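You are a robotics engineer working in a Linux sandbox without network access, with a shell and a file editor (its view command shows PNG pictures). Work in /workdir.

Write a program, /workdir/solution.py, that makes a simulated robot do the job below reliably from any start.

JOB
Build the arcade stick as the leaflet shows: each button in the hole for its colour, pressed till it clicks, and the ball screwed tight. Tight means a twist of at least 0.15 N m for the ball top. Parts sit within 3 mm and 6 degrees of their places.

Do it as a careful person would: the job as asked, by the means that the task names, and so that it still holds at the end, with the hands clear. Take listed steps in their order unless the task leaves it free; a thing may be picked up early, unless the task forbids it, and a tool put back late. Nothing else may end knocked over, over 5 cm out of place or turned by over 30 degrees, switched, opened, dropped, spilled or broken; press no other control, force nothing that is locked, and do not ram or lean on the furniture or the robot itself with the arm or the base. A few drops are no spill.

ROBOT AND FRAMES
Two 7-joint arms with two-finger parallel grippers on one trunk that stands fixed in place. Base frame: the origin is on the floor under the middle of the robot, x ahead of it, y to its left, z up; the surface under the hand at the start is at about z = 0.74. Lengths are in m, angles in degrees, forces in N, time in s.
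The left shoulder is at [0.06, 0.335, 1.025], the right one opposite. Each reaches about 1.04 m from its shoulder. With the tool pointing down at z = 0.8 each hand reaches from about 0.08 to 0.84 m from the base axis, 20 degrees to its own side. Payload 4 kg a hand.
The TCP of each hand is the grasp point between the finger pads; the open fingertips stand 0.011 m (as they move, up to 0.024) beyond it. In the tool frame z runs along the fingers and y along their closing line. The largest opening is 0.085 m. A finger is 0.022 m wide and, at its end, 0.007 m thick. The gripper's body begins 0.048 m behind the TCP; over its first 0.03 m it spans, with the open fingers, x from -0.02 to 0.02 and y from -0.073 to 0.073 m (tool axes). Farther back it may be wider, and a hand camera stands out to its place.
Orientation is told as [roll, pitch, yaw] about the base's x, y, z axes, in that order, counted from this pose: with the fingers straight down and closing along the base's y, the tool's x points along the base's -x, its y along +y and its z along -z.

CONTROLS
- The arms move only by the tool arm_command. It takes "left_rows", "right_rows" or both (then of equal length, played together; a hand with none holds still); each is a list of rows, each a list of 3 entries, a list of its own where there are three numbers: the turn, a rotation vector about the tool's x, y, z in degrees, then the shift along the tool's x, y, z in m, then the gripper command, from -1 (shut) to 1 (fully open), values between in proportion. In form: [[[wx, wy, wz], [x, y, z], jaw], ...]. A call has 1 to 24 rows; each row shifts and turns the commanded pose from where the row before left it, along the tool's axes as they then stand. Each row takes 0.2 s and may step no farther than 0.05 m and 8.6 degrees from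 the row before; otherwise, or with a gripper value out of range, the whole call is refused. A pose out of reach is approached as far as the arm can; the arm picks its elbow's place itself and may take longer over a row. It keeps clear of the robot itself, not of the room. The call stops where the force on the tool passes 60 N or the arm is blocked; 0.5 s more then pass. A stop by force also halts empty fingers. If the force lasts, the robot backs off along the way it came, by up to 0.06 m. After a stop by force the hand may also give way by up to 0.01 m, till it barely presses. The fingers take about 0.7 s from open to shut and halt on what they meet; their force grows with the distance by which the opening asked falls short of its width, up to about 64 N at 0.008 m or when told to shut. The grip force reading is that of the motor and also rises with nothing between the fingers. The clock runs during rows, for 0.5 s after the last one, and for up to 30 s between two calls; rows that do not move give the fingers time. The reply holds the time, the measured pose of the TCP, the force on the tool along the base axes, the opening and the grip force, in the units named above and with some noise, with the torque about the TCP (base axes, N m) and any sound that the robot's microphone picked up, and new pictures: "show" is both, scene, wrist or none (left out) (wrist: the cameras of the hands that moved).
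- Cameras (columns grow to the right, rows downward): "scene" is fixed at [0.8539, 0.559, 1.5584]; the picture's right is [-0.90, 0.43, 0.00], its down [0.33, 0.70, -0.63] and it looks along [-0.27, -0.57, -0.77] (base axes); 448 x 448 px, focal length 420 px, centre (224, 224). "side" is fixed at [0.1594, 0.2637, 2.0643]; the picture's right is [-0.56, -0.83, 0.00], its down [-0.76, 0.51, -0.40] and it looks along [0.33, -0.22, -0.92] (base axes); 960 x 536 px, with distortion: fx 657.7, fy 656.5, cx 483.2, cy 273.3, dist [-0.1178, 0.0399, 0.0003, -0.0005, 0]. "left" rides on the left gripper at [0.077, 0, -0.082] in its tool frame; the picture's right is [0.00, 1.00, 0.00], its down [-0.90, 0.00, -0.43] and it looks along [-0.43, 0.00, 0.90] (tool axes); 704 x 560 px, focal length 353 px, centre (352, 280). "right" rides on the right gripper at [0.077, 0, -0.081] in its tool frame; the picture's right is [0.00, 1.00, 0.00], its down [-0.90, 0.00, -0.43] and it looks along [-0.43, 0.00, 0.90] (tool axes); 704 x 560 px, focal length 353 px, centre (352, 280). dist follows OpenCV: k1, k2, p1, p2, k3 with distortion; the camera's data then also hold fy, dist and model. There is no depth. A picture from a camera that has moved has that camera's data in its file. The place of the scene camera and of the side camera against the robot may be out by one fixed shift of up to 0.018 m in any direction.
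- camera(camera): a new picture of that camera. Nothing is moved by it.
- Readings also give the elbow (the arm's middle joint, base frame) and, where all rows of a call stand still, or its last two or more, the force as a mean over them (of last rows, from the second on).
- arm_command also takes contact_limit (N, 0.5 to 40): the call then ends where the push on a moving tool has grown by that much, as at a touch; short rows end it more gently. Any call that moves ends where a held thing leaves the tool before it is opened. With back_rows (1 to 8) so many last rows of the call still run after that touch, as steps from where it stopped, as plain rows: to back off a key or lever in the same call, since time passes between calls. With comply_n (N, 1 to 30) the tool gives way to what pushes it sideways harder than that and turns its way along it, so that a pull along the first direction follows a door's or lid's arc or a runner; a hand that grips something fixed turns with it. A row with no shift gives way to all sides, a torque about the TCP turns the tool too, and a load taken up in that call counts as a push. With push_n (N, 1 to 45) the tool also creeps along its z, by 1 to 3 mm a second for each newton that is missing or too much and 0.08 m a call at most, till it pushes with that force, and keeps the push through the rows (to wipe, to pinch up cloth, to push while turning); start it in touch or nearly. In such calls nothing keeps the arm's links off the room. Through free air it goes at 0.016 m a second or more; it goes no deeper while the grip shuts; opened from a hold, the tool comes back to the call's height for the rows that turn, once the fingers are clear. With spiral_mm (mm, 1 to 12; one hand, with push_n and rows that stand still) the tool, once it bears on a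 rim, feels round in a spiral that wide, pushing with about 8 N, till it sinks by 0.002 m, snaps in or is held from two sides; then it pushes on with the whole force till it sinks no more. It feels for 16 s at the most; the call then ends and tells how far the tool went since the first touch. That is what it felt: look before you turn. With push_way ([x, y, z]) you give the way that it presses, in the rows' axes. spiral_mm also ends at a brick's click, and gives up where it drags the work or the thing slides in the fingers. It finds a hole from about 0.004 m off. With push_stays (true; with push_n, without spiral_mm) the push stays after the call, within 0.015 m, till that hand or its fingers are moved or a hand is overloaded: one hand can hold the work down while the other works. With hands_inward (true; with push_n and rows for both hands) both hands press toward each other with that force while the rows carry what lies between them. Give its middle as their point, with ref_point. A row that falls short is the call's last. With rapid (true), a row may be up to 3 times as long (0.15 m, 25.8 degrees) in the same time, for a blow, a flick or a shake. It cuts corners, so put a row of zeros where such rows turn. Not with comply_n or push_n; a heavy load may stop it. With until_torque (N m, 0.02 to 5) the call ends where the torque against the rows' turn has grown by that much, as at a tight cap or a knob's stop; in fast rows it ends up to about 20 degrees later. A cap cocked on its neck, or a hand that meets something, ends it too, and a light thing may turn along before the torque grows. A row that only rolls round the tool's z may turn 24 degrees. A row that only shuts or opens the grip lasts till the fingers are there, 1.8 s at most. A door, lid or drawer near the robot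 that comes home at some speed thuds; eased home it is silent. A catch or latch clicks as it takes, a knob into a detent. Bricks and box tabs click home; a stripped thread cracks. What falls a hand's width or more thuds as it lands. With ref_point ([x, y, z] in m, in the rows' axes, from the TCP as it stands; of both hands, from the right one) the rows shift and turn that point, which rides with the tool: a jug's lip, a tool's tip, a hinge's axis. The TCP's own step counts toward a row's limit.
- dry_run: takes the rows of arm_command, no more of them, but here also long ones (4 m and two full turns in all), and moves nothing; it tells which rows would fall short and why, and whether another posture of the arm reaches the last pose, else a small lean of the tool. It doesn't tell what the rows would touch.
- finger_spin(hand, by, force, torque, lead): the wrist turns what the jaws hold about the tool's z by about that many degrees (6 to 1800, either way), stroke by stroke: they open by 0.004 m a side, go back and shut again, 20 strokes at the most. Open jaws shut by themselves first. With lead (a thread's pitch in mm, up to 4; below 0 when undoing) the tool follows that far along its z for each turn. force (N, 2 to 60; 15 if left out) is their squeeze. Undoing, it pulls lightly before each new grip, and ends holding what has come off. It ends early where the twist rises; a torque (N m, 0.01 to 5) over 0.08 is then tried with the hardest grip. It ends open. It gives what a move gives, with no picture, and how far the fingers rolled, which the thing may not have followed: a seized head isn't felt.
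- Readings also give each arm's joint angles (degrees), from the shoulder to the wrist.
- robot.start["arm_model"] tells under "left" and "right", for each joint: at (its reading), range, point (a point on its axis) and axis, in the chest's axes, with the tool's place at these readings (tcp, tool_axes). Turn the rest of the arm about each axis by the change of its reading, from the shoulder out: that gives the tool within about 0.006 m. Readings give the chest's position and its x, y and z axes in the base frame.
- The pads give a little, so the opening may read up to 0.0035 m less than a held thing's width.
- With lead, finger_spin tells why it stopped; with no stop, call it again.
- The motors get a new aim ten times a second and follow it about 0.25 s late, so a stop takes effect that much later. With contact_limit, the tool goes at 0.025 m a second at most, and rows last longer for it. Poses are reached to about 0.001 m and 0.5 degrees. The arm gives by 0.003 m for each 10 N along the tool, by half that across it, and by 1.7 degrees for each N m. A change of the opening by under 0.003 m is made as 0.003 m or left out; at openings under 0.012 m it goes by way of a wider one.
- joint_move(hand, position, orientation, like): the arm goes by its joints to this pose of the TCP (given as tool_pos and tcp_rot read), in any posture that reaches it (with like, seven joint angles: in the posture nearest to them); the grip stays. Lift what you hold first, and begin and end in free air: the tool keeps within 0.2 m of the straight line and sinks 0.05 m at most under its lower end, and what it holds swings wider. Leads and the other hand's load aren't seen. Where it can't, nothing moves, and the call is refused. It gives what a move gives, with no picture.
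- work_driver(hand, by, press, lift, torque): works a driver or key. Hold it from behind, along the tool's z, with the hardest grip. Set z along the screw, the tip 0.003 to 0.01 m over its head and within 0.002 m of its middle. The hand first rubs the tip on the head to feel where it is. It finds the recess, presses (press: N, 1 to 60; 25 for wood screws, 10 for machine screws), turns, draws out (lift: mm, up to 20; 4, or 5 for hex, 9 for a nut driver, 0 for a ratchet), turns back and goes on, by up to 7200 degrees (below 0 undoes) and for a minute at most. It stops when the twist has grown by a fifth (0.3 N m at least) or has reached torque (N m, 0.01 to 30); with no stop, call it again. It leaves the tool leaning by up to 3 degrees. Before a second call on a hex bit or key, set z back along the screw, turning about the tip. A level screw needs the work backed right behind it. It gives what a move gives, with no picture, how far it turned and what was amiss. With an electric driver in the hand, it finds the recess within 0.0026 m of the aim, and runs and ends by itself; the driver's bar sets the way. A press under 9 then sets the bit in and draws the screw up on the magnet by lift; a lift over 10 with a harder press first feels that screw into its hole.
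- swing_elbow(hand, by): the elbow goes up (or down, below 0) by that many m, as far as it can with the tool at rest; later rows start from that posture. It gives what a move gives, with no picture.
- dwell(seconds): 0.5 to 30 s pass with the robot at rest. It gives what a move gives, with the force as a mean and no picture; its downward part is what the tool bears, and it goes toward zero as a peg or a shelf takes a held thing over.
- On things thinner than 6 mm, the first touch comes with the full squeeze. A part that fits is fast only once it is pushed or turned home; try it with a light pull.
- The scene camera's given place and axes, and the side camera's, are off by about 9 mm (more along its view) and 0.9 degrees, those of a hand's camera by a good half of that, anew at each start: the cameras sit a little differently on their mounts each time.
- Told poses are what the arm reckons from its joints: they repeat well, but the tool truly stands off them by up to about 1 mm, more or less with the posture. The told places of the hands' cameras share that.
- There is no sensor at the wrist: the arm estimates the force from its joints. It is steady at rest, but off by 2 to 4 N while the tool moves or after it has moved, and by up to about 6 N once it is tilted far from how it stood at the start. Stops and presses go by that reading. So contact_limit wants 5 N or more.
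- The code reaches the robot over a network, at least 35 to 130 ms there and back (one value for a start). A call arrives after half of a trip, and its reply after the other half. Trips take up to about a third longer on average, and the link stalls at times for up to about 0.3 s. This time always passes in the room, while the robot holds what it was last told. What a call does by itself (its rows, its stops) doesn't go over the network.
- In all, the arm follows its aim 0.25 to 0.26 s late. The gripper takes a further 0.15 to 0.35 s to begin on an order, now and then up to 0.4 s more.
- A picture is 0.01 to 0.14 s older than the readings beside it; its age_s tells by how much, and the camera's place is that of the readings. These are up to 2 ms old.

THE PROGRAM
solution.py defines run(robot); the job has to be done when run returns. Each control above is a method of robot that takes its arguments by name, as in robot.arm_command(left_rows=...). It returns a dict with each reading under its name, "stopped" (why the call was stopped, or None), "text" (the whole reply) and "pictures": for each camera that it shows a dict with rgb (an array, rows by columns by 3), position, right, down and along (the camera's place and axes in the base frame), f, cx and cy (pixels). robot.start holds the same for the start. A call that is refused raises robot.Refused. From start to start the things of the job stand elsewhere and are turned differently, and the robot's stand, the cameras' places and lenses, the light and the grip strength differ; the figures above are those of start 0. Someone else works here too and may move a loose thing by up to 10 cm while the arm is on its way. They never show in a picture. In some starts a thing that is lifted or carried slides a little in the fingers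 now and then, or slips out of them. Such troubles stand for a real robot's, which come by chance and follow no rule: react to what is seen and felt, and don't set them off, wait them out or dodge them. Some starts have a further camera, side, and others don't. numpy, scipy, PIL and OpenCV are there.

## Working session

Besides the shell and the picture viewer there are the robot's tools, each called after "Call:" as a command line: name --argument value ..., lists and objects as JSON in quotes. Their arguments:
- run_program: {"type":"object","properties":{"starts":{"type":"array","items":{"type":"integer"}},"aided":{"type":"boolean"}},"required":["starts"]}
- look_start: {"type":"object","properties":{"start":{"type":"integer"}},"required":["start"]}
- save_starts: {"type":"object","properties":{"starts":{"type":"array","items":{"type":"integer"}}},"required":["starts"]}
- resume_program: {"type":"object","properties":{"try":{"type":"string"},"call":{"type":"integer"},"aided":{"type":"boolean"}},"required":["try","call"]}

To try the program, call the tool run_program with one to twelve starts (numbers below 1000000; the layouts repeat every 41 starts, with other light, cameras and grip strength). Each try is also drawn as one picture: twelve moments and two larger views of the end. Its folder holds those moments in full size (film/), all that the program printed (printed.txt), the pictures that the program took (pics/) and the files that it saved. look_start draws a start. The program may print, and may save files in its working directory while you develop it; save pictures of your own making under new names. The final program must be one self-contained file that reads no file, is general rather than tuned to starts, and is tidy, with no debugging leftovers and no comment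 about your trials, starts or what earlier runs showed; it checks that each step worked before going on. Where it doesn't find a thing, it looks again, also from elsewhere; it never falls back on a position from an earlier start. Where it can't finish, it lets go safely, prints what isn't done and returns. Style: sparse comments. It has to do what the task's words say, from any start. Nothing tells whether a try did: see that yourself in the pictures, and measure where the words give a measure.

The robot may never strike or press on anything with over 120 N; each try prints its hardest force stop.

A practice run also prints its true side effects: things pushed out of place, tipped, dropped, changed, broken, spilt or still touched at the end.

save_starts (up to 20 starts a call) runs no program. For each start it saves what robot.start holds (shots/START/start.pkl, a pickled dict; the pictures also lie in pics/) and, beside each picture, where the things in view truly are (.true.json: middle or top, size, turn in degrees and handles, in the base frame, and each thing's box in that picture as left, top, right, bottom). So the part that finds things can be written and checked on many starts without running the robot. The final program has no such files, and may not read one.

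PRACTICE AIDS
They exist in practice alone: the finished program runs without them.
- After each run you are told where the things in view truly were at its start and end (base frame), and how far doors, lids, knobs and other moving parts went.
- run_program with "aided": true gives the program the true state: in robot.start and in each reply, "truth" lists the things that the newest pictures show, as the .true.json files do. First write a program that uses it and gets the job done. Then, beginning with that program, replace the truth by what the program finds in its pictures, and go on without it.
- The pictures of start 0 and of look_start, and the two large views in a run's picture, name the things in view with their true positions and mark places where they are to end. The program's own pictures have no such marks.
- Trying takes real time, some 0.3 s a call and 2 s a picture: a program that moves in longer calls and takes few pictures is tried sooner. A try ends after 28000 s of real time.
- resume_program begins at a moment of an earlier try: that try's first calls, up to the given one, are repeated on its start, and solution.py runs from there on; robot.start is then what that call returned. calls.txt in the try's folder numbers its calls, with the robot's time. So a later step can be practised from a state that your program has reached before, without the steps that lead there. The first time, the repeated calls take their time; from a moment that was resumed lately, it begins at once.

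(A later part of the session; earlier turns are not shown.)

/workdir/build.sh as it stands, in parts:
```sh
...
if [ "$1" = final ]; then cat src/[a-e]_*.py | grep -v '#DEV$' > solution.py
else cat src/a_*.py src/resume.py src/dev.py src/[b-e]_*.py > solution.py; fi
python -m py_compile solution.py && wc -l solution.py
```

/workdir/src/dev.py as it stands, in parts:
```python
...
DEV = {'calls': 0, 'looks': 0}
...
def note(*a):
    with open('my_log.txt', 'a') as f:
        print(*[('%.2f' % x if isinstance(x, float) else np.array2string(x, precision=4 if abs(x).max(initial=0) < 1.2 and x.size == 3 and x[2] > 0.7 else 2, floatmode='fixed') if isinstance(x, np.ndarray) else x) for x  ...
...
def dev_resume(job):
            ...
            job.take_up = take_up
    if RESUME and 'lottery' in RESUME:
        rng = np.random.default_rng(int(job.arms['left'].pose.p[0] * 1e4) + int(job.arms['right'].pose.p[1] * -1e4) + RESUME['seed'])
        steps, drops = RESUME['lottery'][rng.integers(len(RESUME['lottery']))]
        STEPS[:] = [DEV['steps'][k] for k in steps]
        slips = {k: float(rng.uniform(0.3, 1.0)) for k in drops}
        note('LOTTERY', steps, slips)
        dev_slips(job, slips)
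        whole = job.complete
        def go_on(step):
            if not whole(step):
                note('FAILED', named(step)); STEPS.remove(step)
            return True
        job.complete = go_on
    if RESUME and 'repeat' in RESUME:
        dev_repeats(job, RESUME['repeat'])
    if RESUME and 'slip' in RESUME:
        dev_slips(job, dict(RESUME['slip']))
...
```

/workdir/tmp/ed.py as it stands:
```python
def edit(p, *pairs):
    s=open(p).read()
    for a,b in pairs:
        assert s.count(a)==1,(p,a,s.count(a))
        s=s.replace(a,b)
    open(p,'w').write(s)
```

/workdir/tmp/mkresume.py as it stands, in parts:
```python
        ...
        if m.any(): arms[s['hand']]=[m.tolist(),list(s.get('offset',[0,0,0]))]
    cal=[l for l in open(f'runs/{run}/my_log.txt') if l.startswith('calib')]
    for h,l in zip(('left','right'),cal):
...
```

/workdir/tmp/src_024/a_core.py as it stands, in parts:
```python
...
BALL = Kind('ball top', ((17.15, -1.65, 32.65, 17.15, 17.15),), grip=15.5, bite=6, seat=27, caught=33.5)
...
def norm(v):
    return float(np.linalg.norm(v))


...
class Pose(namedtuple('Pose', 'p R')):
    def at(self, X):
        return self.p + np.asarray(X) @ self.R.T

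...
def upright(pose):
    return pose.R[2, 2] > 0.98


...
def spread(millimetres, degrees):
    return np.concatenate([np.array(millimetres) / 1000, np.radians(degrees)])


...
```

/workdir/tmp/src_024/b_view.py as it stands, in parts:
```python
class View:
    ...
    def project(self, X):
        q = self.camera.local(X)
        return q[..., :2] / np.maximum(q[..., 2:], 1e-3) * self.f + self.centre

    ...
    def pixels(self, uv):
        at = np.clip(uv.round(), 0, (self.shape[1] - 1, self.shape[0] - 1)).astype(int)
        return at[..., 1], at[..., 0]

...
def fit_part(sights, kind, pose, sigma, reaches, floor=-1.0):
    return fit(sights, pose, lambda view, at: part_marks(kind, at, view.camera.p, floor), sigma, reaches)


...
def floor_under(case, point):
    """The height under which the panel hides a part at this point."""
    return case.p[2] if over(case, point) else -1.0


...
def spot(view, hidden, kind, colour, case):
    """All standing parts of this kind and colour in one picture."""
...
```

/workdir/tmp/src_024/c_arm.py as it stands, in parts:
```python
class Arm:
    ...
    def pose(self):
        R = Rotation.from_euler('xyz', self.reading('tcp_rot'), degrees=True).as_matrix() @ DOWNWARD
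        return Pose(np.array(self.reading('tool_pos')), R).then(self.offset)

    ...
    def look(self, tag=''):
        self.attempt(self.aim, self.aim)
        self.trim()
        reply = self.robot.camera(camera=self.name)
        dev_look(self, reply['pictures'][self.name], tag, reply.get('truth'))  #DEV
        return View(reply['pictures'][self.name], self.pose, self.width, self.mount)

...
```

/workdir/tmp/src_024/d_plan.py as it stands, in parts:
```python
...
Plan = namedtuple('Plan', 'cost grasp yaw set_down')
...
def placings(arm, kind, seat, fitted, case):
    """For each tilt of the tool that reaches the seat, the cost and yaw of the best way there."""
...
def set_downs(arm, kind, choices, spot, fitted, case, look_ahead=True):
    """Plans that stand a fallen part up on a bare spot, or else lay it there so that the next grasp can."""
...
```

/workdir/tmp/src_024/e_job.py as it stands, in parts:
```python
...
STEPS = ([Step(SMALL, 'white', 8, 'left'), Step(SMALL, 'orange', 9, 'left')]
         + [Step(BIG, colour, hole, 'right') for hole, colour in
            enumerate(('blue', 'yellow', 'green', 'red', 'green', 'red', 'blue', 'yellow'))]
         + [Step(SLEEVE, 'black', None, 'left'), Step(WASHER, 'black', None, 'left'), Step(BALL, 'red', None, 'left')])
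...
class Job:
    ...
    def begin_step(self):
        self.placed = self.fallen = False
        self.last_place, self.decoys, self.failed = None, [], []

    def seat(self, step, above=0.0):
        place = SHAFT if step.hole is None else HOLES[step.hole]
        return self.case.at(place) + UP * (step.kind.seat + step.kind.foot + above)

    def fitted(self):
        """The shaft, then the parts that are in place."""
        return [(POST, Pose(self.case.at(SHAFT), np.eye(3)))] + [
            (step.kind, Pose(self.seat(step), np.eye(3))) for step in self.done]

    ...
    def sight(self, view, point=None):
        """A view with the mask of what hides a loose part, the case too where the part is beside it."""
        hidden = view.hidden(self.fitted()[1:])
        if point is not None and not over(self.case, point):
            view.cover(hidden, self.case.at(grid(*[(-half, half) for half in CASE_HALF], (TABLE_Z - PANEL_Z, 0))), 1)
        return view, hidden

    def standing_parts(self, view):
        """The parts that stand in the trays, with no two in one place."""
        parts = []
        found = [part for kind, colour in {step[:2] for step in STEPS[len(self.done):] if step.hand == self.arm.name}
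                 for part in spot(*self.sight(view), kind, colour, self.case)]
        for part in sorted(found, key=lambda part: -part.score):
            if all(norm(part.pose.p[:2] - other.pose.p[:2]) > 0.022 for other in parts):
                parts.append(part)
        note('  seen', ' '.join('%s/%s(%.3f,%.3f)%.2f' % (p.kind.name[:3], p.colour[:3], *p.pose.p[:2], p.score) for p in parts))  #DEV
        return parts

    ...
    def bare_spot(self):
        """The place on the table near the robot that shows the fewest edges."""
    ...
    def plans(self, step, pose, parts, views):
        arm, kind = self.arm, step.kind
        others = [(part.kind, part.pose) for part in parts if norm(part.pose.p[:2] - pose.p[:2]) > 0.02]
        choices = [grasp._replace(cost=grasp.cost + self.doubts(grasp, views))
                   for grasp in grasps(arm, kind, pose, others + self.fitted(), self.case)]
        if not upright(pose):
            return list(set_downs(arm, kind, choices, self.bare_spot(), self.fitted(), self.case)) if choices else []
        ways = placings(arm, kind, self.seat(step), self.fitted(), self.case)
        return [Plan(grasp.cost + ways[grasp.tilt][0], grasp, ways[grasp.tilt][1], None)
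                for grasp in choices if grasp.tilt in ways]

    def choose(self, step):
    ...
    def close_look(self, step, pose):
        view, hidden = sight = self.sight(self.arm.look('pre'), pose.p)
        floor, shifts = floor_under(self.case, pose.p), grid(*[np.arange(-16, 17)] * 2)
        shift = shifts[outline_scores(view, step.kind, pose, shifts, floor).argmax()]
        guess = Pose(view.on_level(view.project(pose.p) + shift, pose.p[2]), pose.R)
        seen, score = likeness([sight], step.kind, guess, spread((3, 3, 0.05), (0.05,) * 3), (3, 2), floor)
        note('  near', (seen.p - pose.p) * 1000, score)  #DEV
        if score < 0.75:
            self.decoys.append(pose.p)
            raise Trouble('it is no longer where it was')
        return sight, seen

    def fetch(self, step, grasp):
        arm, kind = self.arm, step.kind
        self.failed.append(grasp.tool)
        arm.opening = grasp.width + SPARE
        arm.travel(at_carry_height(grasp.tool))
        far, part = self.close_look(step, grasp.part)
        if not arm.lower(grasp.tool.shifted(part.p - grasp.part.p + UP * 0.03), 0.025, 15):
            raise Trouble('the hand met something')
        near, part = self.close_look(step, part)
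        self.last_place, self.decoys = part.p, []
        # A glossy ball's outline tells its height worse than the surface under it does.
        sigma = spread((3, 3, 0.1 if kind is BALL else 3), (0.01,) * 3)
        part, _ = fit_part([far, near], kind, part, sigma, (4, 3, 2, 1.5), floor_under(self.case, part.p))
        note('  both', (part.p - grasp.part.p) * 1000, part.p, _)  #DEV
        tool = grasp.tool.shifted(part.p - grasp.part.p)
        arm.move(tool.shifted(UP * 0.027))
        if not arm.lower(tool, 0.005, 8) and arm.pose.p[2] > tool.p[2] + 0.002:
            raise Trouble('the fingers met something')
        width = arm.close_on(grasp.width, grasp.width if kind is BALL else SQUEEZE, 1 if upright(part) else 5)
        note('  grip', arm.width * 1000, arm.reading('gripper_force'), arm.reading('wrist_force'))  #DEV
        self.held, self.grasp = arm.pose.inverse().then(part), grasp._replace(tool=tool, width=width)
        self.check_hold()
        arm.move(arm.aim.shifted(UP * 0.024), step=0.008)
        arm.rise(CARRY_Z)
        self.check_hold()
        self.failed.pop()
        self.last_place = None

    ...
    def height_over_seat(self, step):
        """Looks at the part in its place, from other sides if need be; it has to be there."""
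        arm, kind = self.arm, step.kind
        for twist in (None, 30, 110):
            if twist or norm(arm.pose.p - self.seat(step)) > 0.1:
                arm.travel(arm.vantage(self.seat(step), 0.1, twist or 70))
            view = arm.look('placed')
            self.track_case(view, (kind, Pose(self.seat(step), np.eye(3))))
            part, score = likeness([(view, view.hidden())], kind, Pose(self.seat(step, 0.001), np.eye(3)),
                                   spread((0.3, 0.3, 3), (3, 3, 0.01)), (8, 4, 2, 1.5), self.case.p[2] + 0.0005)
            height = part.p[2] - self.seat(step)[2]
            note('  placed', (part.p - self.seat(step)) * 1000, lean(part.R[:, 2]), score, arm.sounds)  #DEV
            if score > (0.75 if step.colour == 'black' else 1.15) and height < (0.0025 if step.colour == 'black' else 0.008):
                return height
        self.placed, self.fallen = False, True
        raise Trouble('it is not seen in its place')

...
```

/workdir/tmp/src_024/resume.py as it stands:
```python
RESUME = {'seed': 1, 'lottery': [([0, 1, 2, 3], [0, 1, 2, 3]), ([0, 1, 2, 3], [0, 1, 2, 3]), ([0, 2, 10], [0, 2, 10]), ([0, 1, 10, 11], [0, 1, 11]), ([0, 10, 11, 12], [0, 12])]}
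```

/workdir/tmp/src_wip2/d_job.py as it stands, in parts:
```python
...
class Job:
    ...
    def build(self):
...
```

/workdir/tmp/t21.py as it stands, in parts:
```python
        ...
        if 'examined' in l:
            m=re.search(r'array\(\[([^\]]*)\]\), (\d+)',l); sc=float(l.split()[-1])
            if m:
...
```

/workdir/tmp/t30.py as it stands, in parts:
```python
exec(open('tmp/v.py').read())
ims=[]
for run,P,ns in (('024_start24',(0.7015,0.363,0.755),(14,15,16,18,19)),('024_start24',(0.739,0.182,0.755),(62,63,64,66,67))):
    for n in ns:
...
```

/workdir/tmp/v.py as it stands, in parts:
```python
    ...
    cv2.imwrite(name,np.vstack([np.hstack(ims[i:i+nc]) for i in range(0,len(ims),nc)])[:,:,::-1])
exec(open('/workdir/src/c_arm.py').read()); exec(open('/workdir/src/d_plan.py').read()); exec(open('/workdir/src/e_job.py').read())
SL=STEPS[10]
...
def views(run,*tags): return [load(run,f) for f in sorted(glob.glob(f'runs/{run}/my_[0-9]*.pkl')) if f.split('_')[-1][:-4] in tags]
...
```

View /workdir/tmp/a.png

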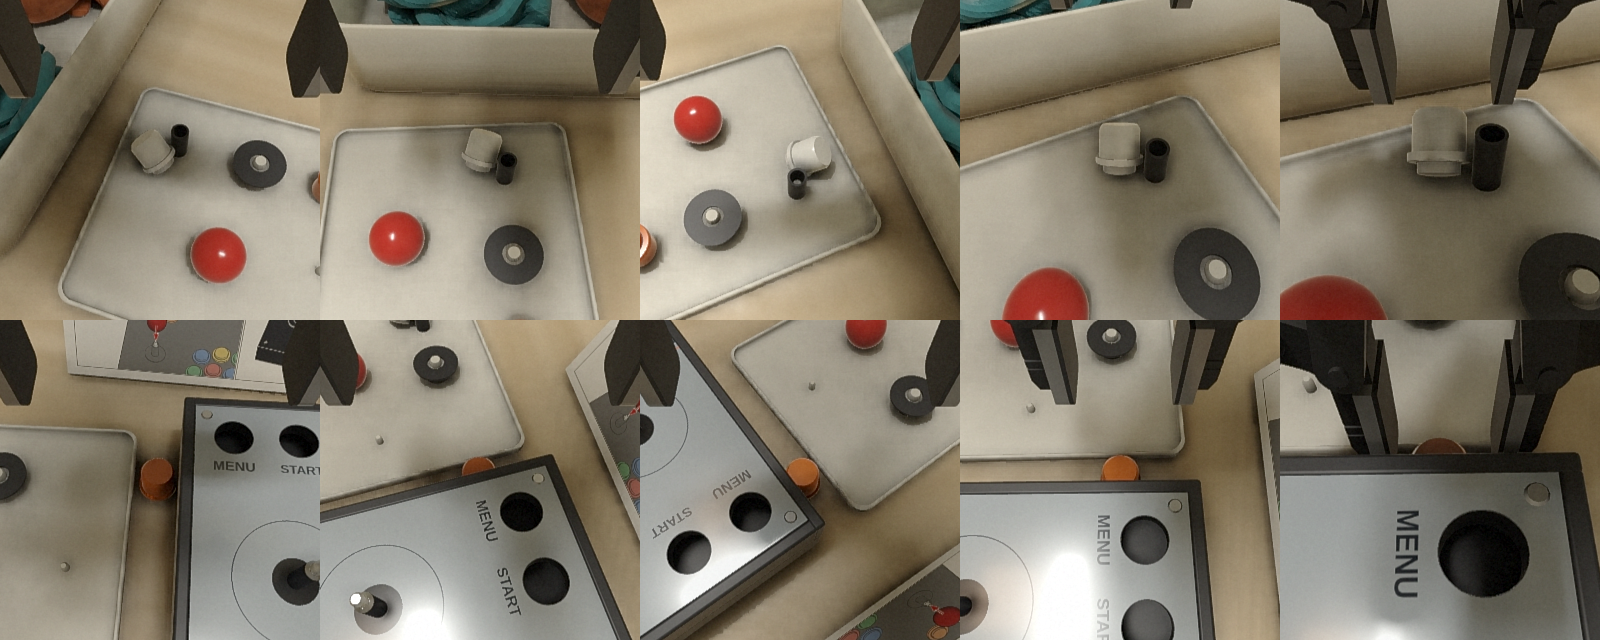

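```bash
cd /workdir; cat > tmp/e1.py <<'E'
exec(open('tmp/ed.py').read())
edit('src/e_job.py',
("""        self.last_place, self.decoys, self.failed = None, [], []
""","""        self.last_place, self.decoys, self.failed, self.spots = None, [], [], {}
"""),
("""        found = [part for kind, colour in {step[:2] for step in STEPS[len(self.done):] if step.hand == self.arm.name}
                 for part in spot(*self.sight(view), kind, colour, self.case)]
""","""        sought = {step[:2] for step in STEPS[len(self.done):] if step.hand == self.arm.name or self.fallen}
        found = [part for kind, colour in sought for part in spot(*self.sight(view), kind, colour, self.case)]
"""),
("""        others = [(part.kind, part.pose) for part in parts if norm(part.pose.p[:2] - pose.p[:2]) > 0.02]
""","""        others = [(part.kind, part.pose) for part in parts if norm(part.pose.p[:2] - pose.p[:2]) > 0.016]
"""),
("""        if not upright(pose):
            return list(set_downs(arm, kind, choices, self.bare_spot(), self.fitted(), self.case)) if choices else []
        ways = placings(arm, kind, self.seat(step), self.fitted(), self.case)
        return [Plan(grasp.cost + ways[grasp.tilt][0], grasp, ways[grasp.tilt][1], None)
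                for grasp in choices if grasp.tilt in ways]
""","""        if upright(pose):
            ways = placings(arm, kind, self.seat(step), self.fitted(), self.case)
            return [Plan(grasp.cost + ways[grasp.tilt][0], grasp, ways[grasp.tilt][1], None)
                    for grasp in choices if grasp.tilt in ways]
        if choices and arm not in self.spots:
            self.spots[arm] = self.bare_spot()
        return list(set_downs(arm, kind, choices, self.spots[arm], self.fitted(), self.case)) if choices else []
"""),
("""        view, hidden = sight = self.sight(self.arm.look('pre'), pose.p)
        floor, shifts""","""        \"\"\"Finds the part again from over it. Gives the sight too, unless the part is hidden in it.\"\"\"
        view, hidden = sight = self.sight(self.arm.look('pre'), pose.p)
        note('  hidden', float(hidden[view.pixels(view.project(pose.at(step.kind.rims)))].mean()))  #DEV
        if hidden[view.pixels(view.project(pose.at(step.kind.rims)))].mean() > 0.2:
            return None, pose
        floor, shifts"""),
("""        # A glossy ball's outline tells its height worse than the surface under it does.
        sigma = spread((3, 3, 0.1 if kind is BALL else 3), (0.01,) * 3)
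        part, _ = fit_part([far, near], kind, part, sigma, (4, 3, 2, 1.5), floor_under(self.case, part.p))
        note('  both', (part.p - grasp.part.p) * 1000, part.p, _)  #DEV
""","""        if far and near:
            # A glossy ball's outline tells its height worse than the surface under it does.
            sigma = spread((3, 3, 0.1 if kind is BALL else 3), (0.01,) * 3)
            part, _ = fit_part([far, near], kind, part, sigma, (4, 3, 2, 1.5), floor_under(self.case, part.p))
            note('  both', (part.p - grasp.part.p) * 1000, part.p, _)  #DEV
"""))
edit('src/dev.py',
("""        whole = job.complete
""","""        whole, standing = job.complete, job.standing_parts
        def all_standing(view):
            short = list(STEPS)
            STEPS[:] = job.done + [s for s in DEV['steps'] if s not in job.done]
            try:
                return standing(view)
            finally:
                STEPS[:] = short
        job.standing_parts = all_standing
"""))
E
python tmp/e1.py; cat > tmp/t31.py <<'E'
exec(open('tmp/v.py').read())
# hidden share in normal 'pre' looks
import os
for run in ['024_start22','024_start28','024_start31','024_start24']+[r for r in os.listdir('runs') if r.startswith('021')]:
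    L=open(f'runs/{run}/my_log.txt').read().split('\n'); out=[]
    for v in views(run,'pre'):
        # position: next 'both' line after this look
        i=L.index(f' look {v.n} pre'); b=[l for l in L[i:i+6] if l.startswith('  both')]
        if not b: continue
        p=np.array(re.findall(r'\[([^\]]*)\]',b[0])[1].split(),float)
        j=Job.__new__(Job); j.case=v.case; j.done=v.done
        view,hidden=j.sight(v,p)
        out.append(hidden[v.pixels(v.project(Pose(p,np.eye(3)).at(v.step.kind.rims)))].mean())
    print(run,np.array(out))
E
python tmp/t31.py
```

```text
024_start22 [0. 0.]
024_start28 [0. 0.]
024_start31 [0. 0. 0. 0. 0. 0. 0. 0. 0. 0. 0. 0. 0. 0. 0. 0.]
024_start24 [0. 0. 0. 0. 0. 0. 0. 0. 0. 0. 0. 0. 0. 0. 0. 0.]
021_start18 [0. 0. 0. 0. 0. 0. 0. 0. 0. 0. 0. 0. 0. 0. 0. 0. 0. 0. 0. 0. 0. 0. 0. 0. 0. 0. 0. 0.]
021_start15 [0. 0. 0. 0. 0. 0. 0. 0. 0. 0. 0. 0. 0. 0. 0. 0. 0. 0. 0. 0. 0. 0. 0. 0. 0. 0. 0. 0. 0. 0.]
021_start10 [0. 0. 0. 0. 0. 0. 0. 0. 0. 0. 0. 0. 0. 0. 0. 0. 0. 0. 0. 0. 0. 0. 0. 0.]
021_start13 [0. 0. 0. 0. 0. 0. 0. 0. 0. 0. 0. 0. 0. 0. 0. 0. 0. 0. 0. 0. 0. 0. 0. 0. 0. 0.]
```

```bash
cd /workdir
./build.sh final; python -m pyflakes solution.py 2>&1 | head; awk 'length>120{print FILENAME": "FNR": "length}' solution.py; grep -n 'look(' solution.py; grep -n 'DEV\|note(' solution.py; tail -c 200 src/a_core.py | od -c | tail -3; for f in src/[a-e]_*.py; do echo $f; head -c 30 $f | od -c | head -1;  tail -c 8 $f | od -c | head -1; done
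```

```text
1329 solution.py
python3.13: No module named pyflakes
solution.py: 1220: 125
720:    def look(self, tag=''):
938:            view = arm.look('case')
950:            views.append(arm.look('calib'))
992:            parts = self.standing_parts(arm.look('survey'))
1000:            yield arm.look('overview')
1017:            sights.append(self.sight(arm.look('inspect'), point))
1027:        view = arm.look('bare')
1068:    def close_look(self, step, pose):
1070:        view, hidden = sight = self.sight(self.arm.look('pre'), pose.p)
1087:        far, part = self.close_look(step, grasp.part)
1090:        near, part = self.close_look(step, part)
1165:        view = self.arm.look('low')
1189:            view = arm.look('in')
1215:            view = arm.look('placed')
0000260       (   -   0   .   0   5   ,       z       -       0   .   0
0000300   3   6   )   )   )  \n  \n  \n
0000310
src/a_core.py
0000000   "   "   "   B   u   i   l   d   s       t   h   e       a   r
0000000   3   6   )   )   )  \n  \n  \n
src/b_view.py
0000000   c   l   a   s   s       V   i   e   w   :  \n                
0000000   )   [   0   ]   ]  \n  \n  \n
src/c_arm.py
0000000   c   l   a   s   s       A   r   m   :  \n                   "
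0000000   [   2   ]   )   )  \n  \n  \n
src/d_plan.py
0000000   #       A       g   r   a   s   p       h   o   l   d   s    
0000000   t   o   o   l   )  \n  \n  \n
src/e_job.py
0000000   S   t   e   p       =       n   a   m   e   d   t   u   p   l
0000000   e   p   )   }   .   '   )  \n
```

```bash
cd /workdir; cat > build.sh <<'E'
#!/bin/bash
# ./build.sh [final]
cd /workdir
if [ "$1" = final ]; then cat src/[a-e]_*.py | grep -v '#DEV$' | sed -e "s/\.look('[a-z]*')/.look()/" -e "s/def look(self, tag='')/def look(self)/" > solution.py
else cat src/a_*.py src/resume.py src/dev.py src/[b-e]_*.py > solution.py; fi
python -m py_compile solution.py && wc -l solution.py
E
cat > tmp/e1.py <<'E'
exec(open('tmp/ed.py').read())
edit('src/e_job.py',
("""            if score > (0.75 if step.colour == 'black' else 1.15) and height < (0.0025 if step.colour == 'black' else 0.008):
                return height
""","""            least, highest = (0.75, 0.0025) if step.colour == 'black' else (1.15, 0.008)
            if score > least and height < highest:
                return height
"""))
E
python tmp/e1.py; ./build.sh final; grep -n 'look(' solution.py | head -3; echo 'RESUME = None' > src/resume.py; ./build.sh
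```

```text
1330 solution.py
720:    def look(self):
938:            view = arm.look()
950:            views.append(arm.look())
1479 solution.py
```

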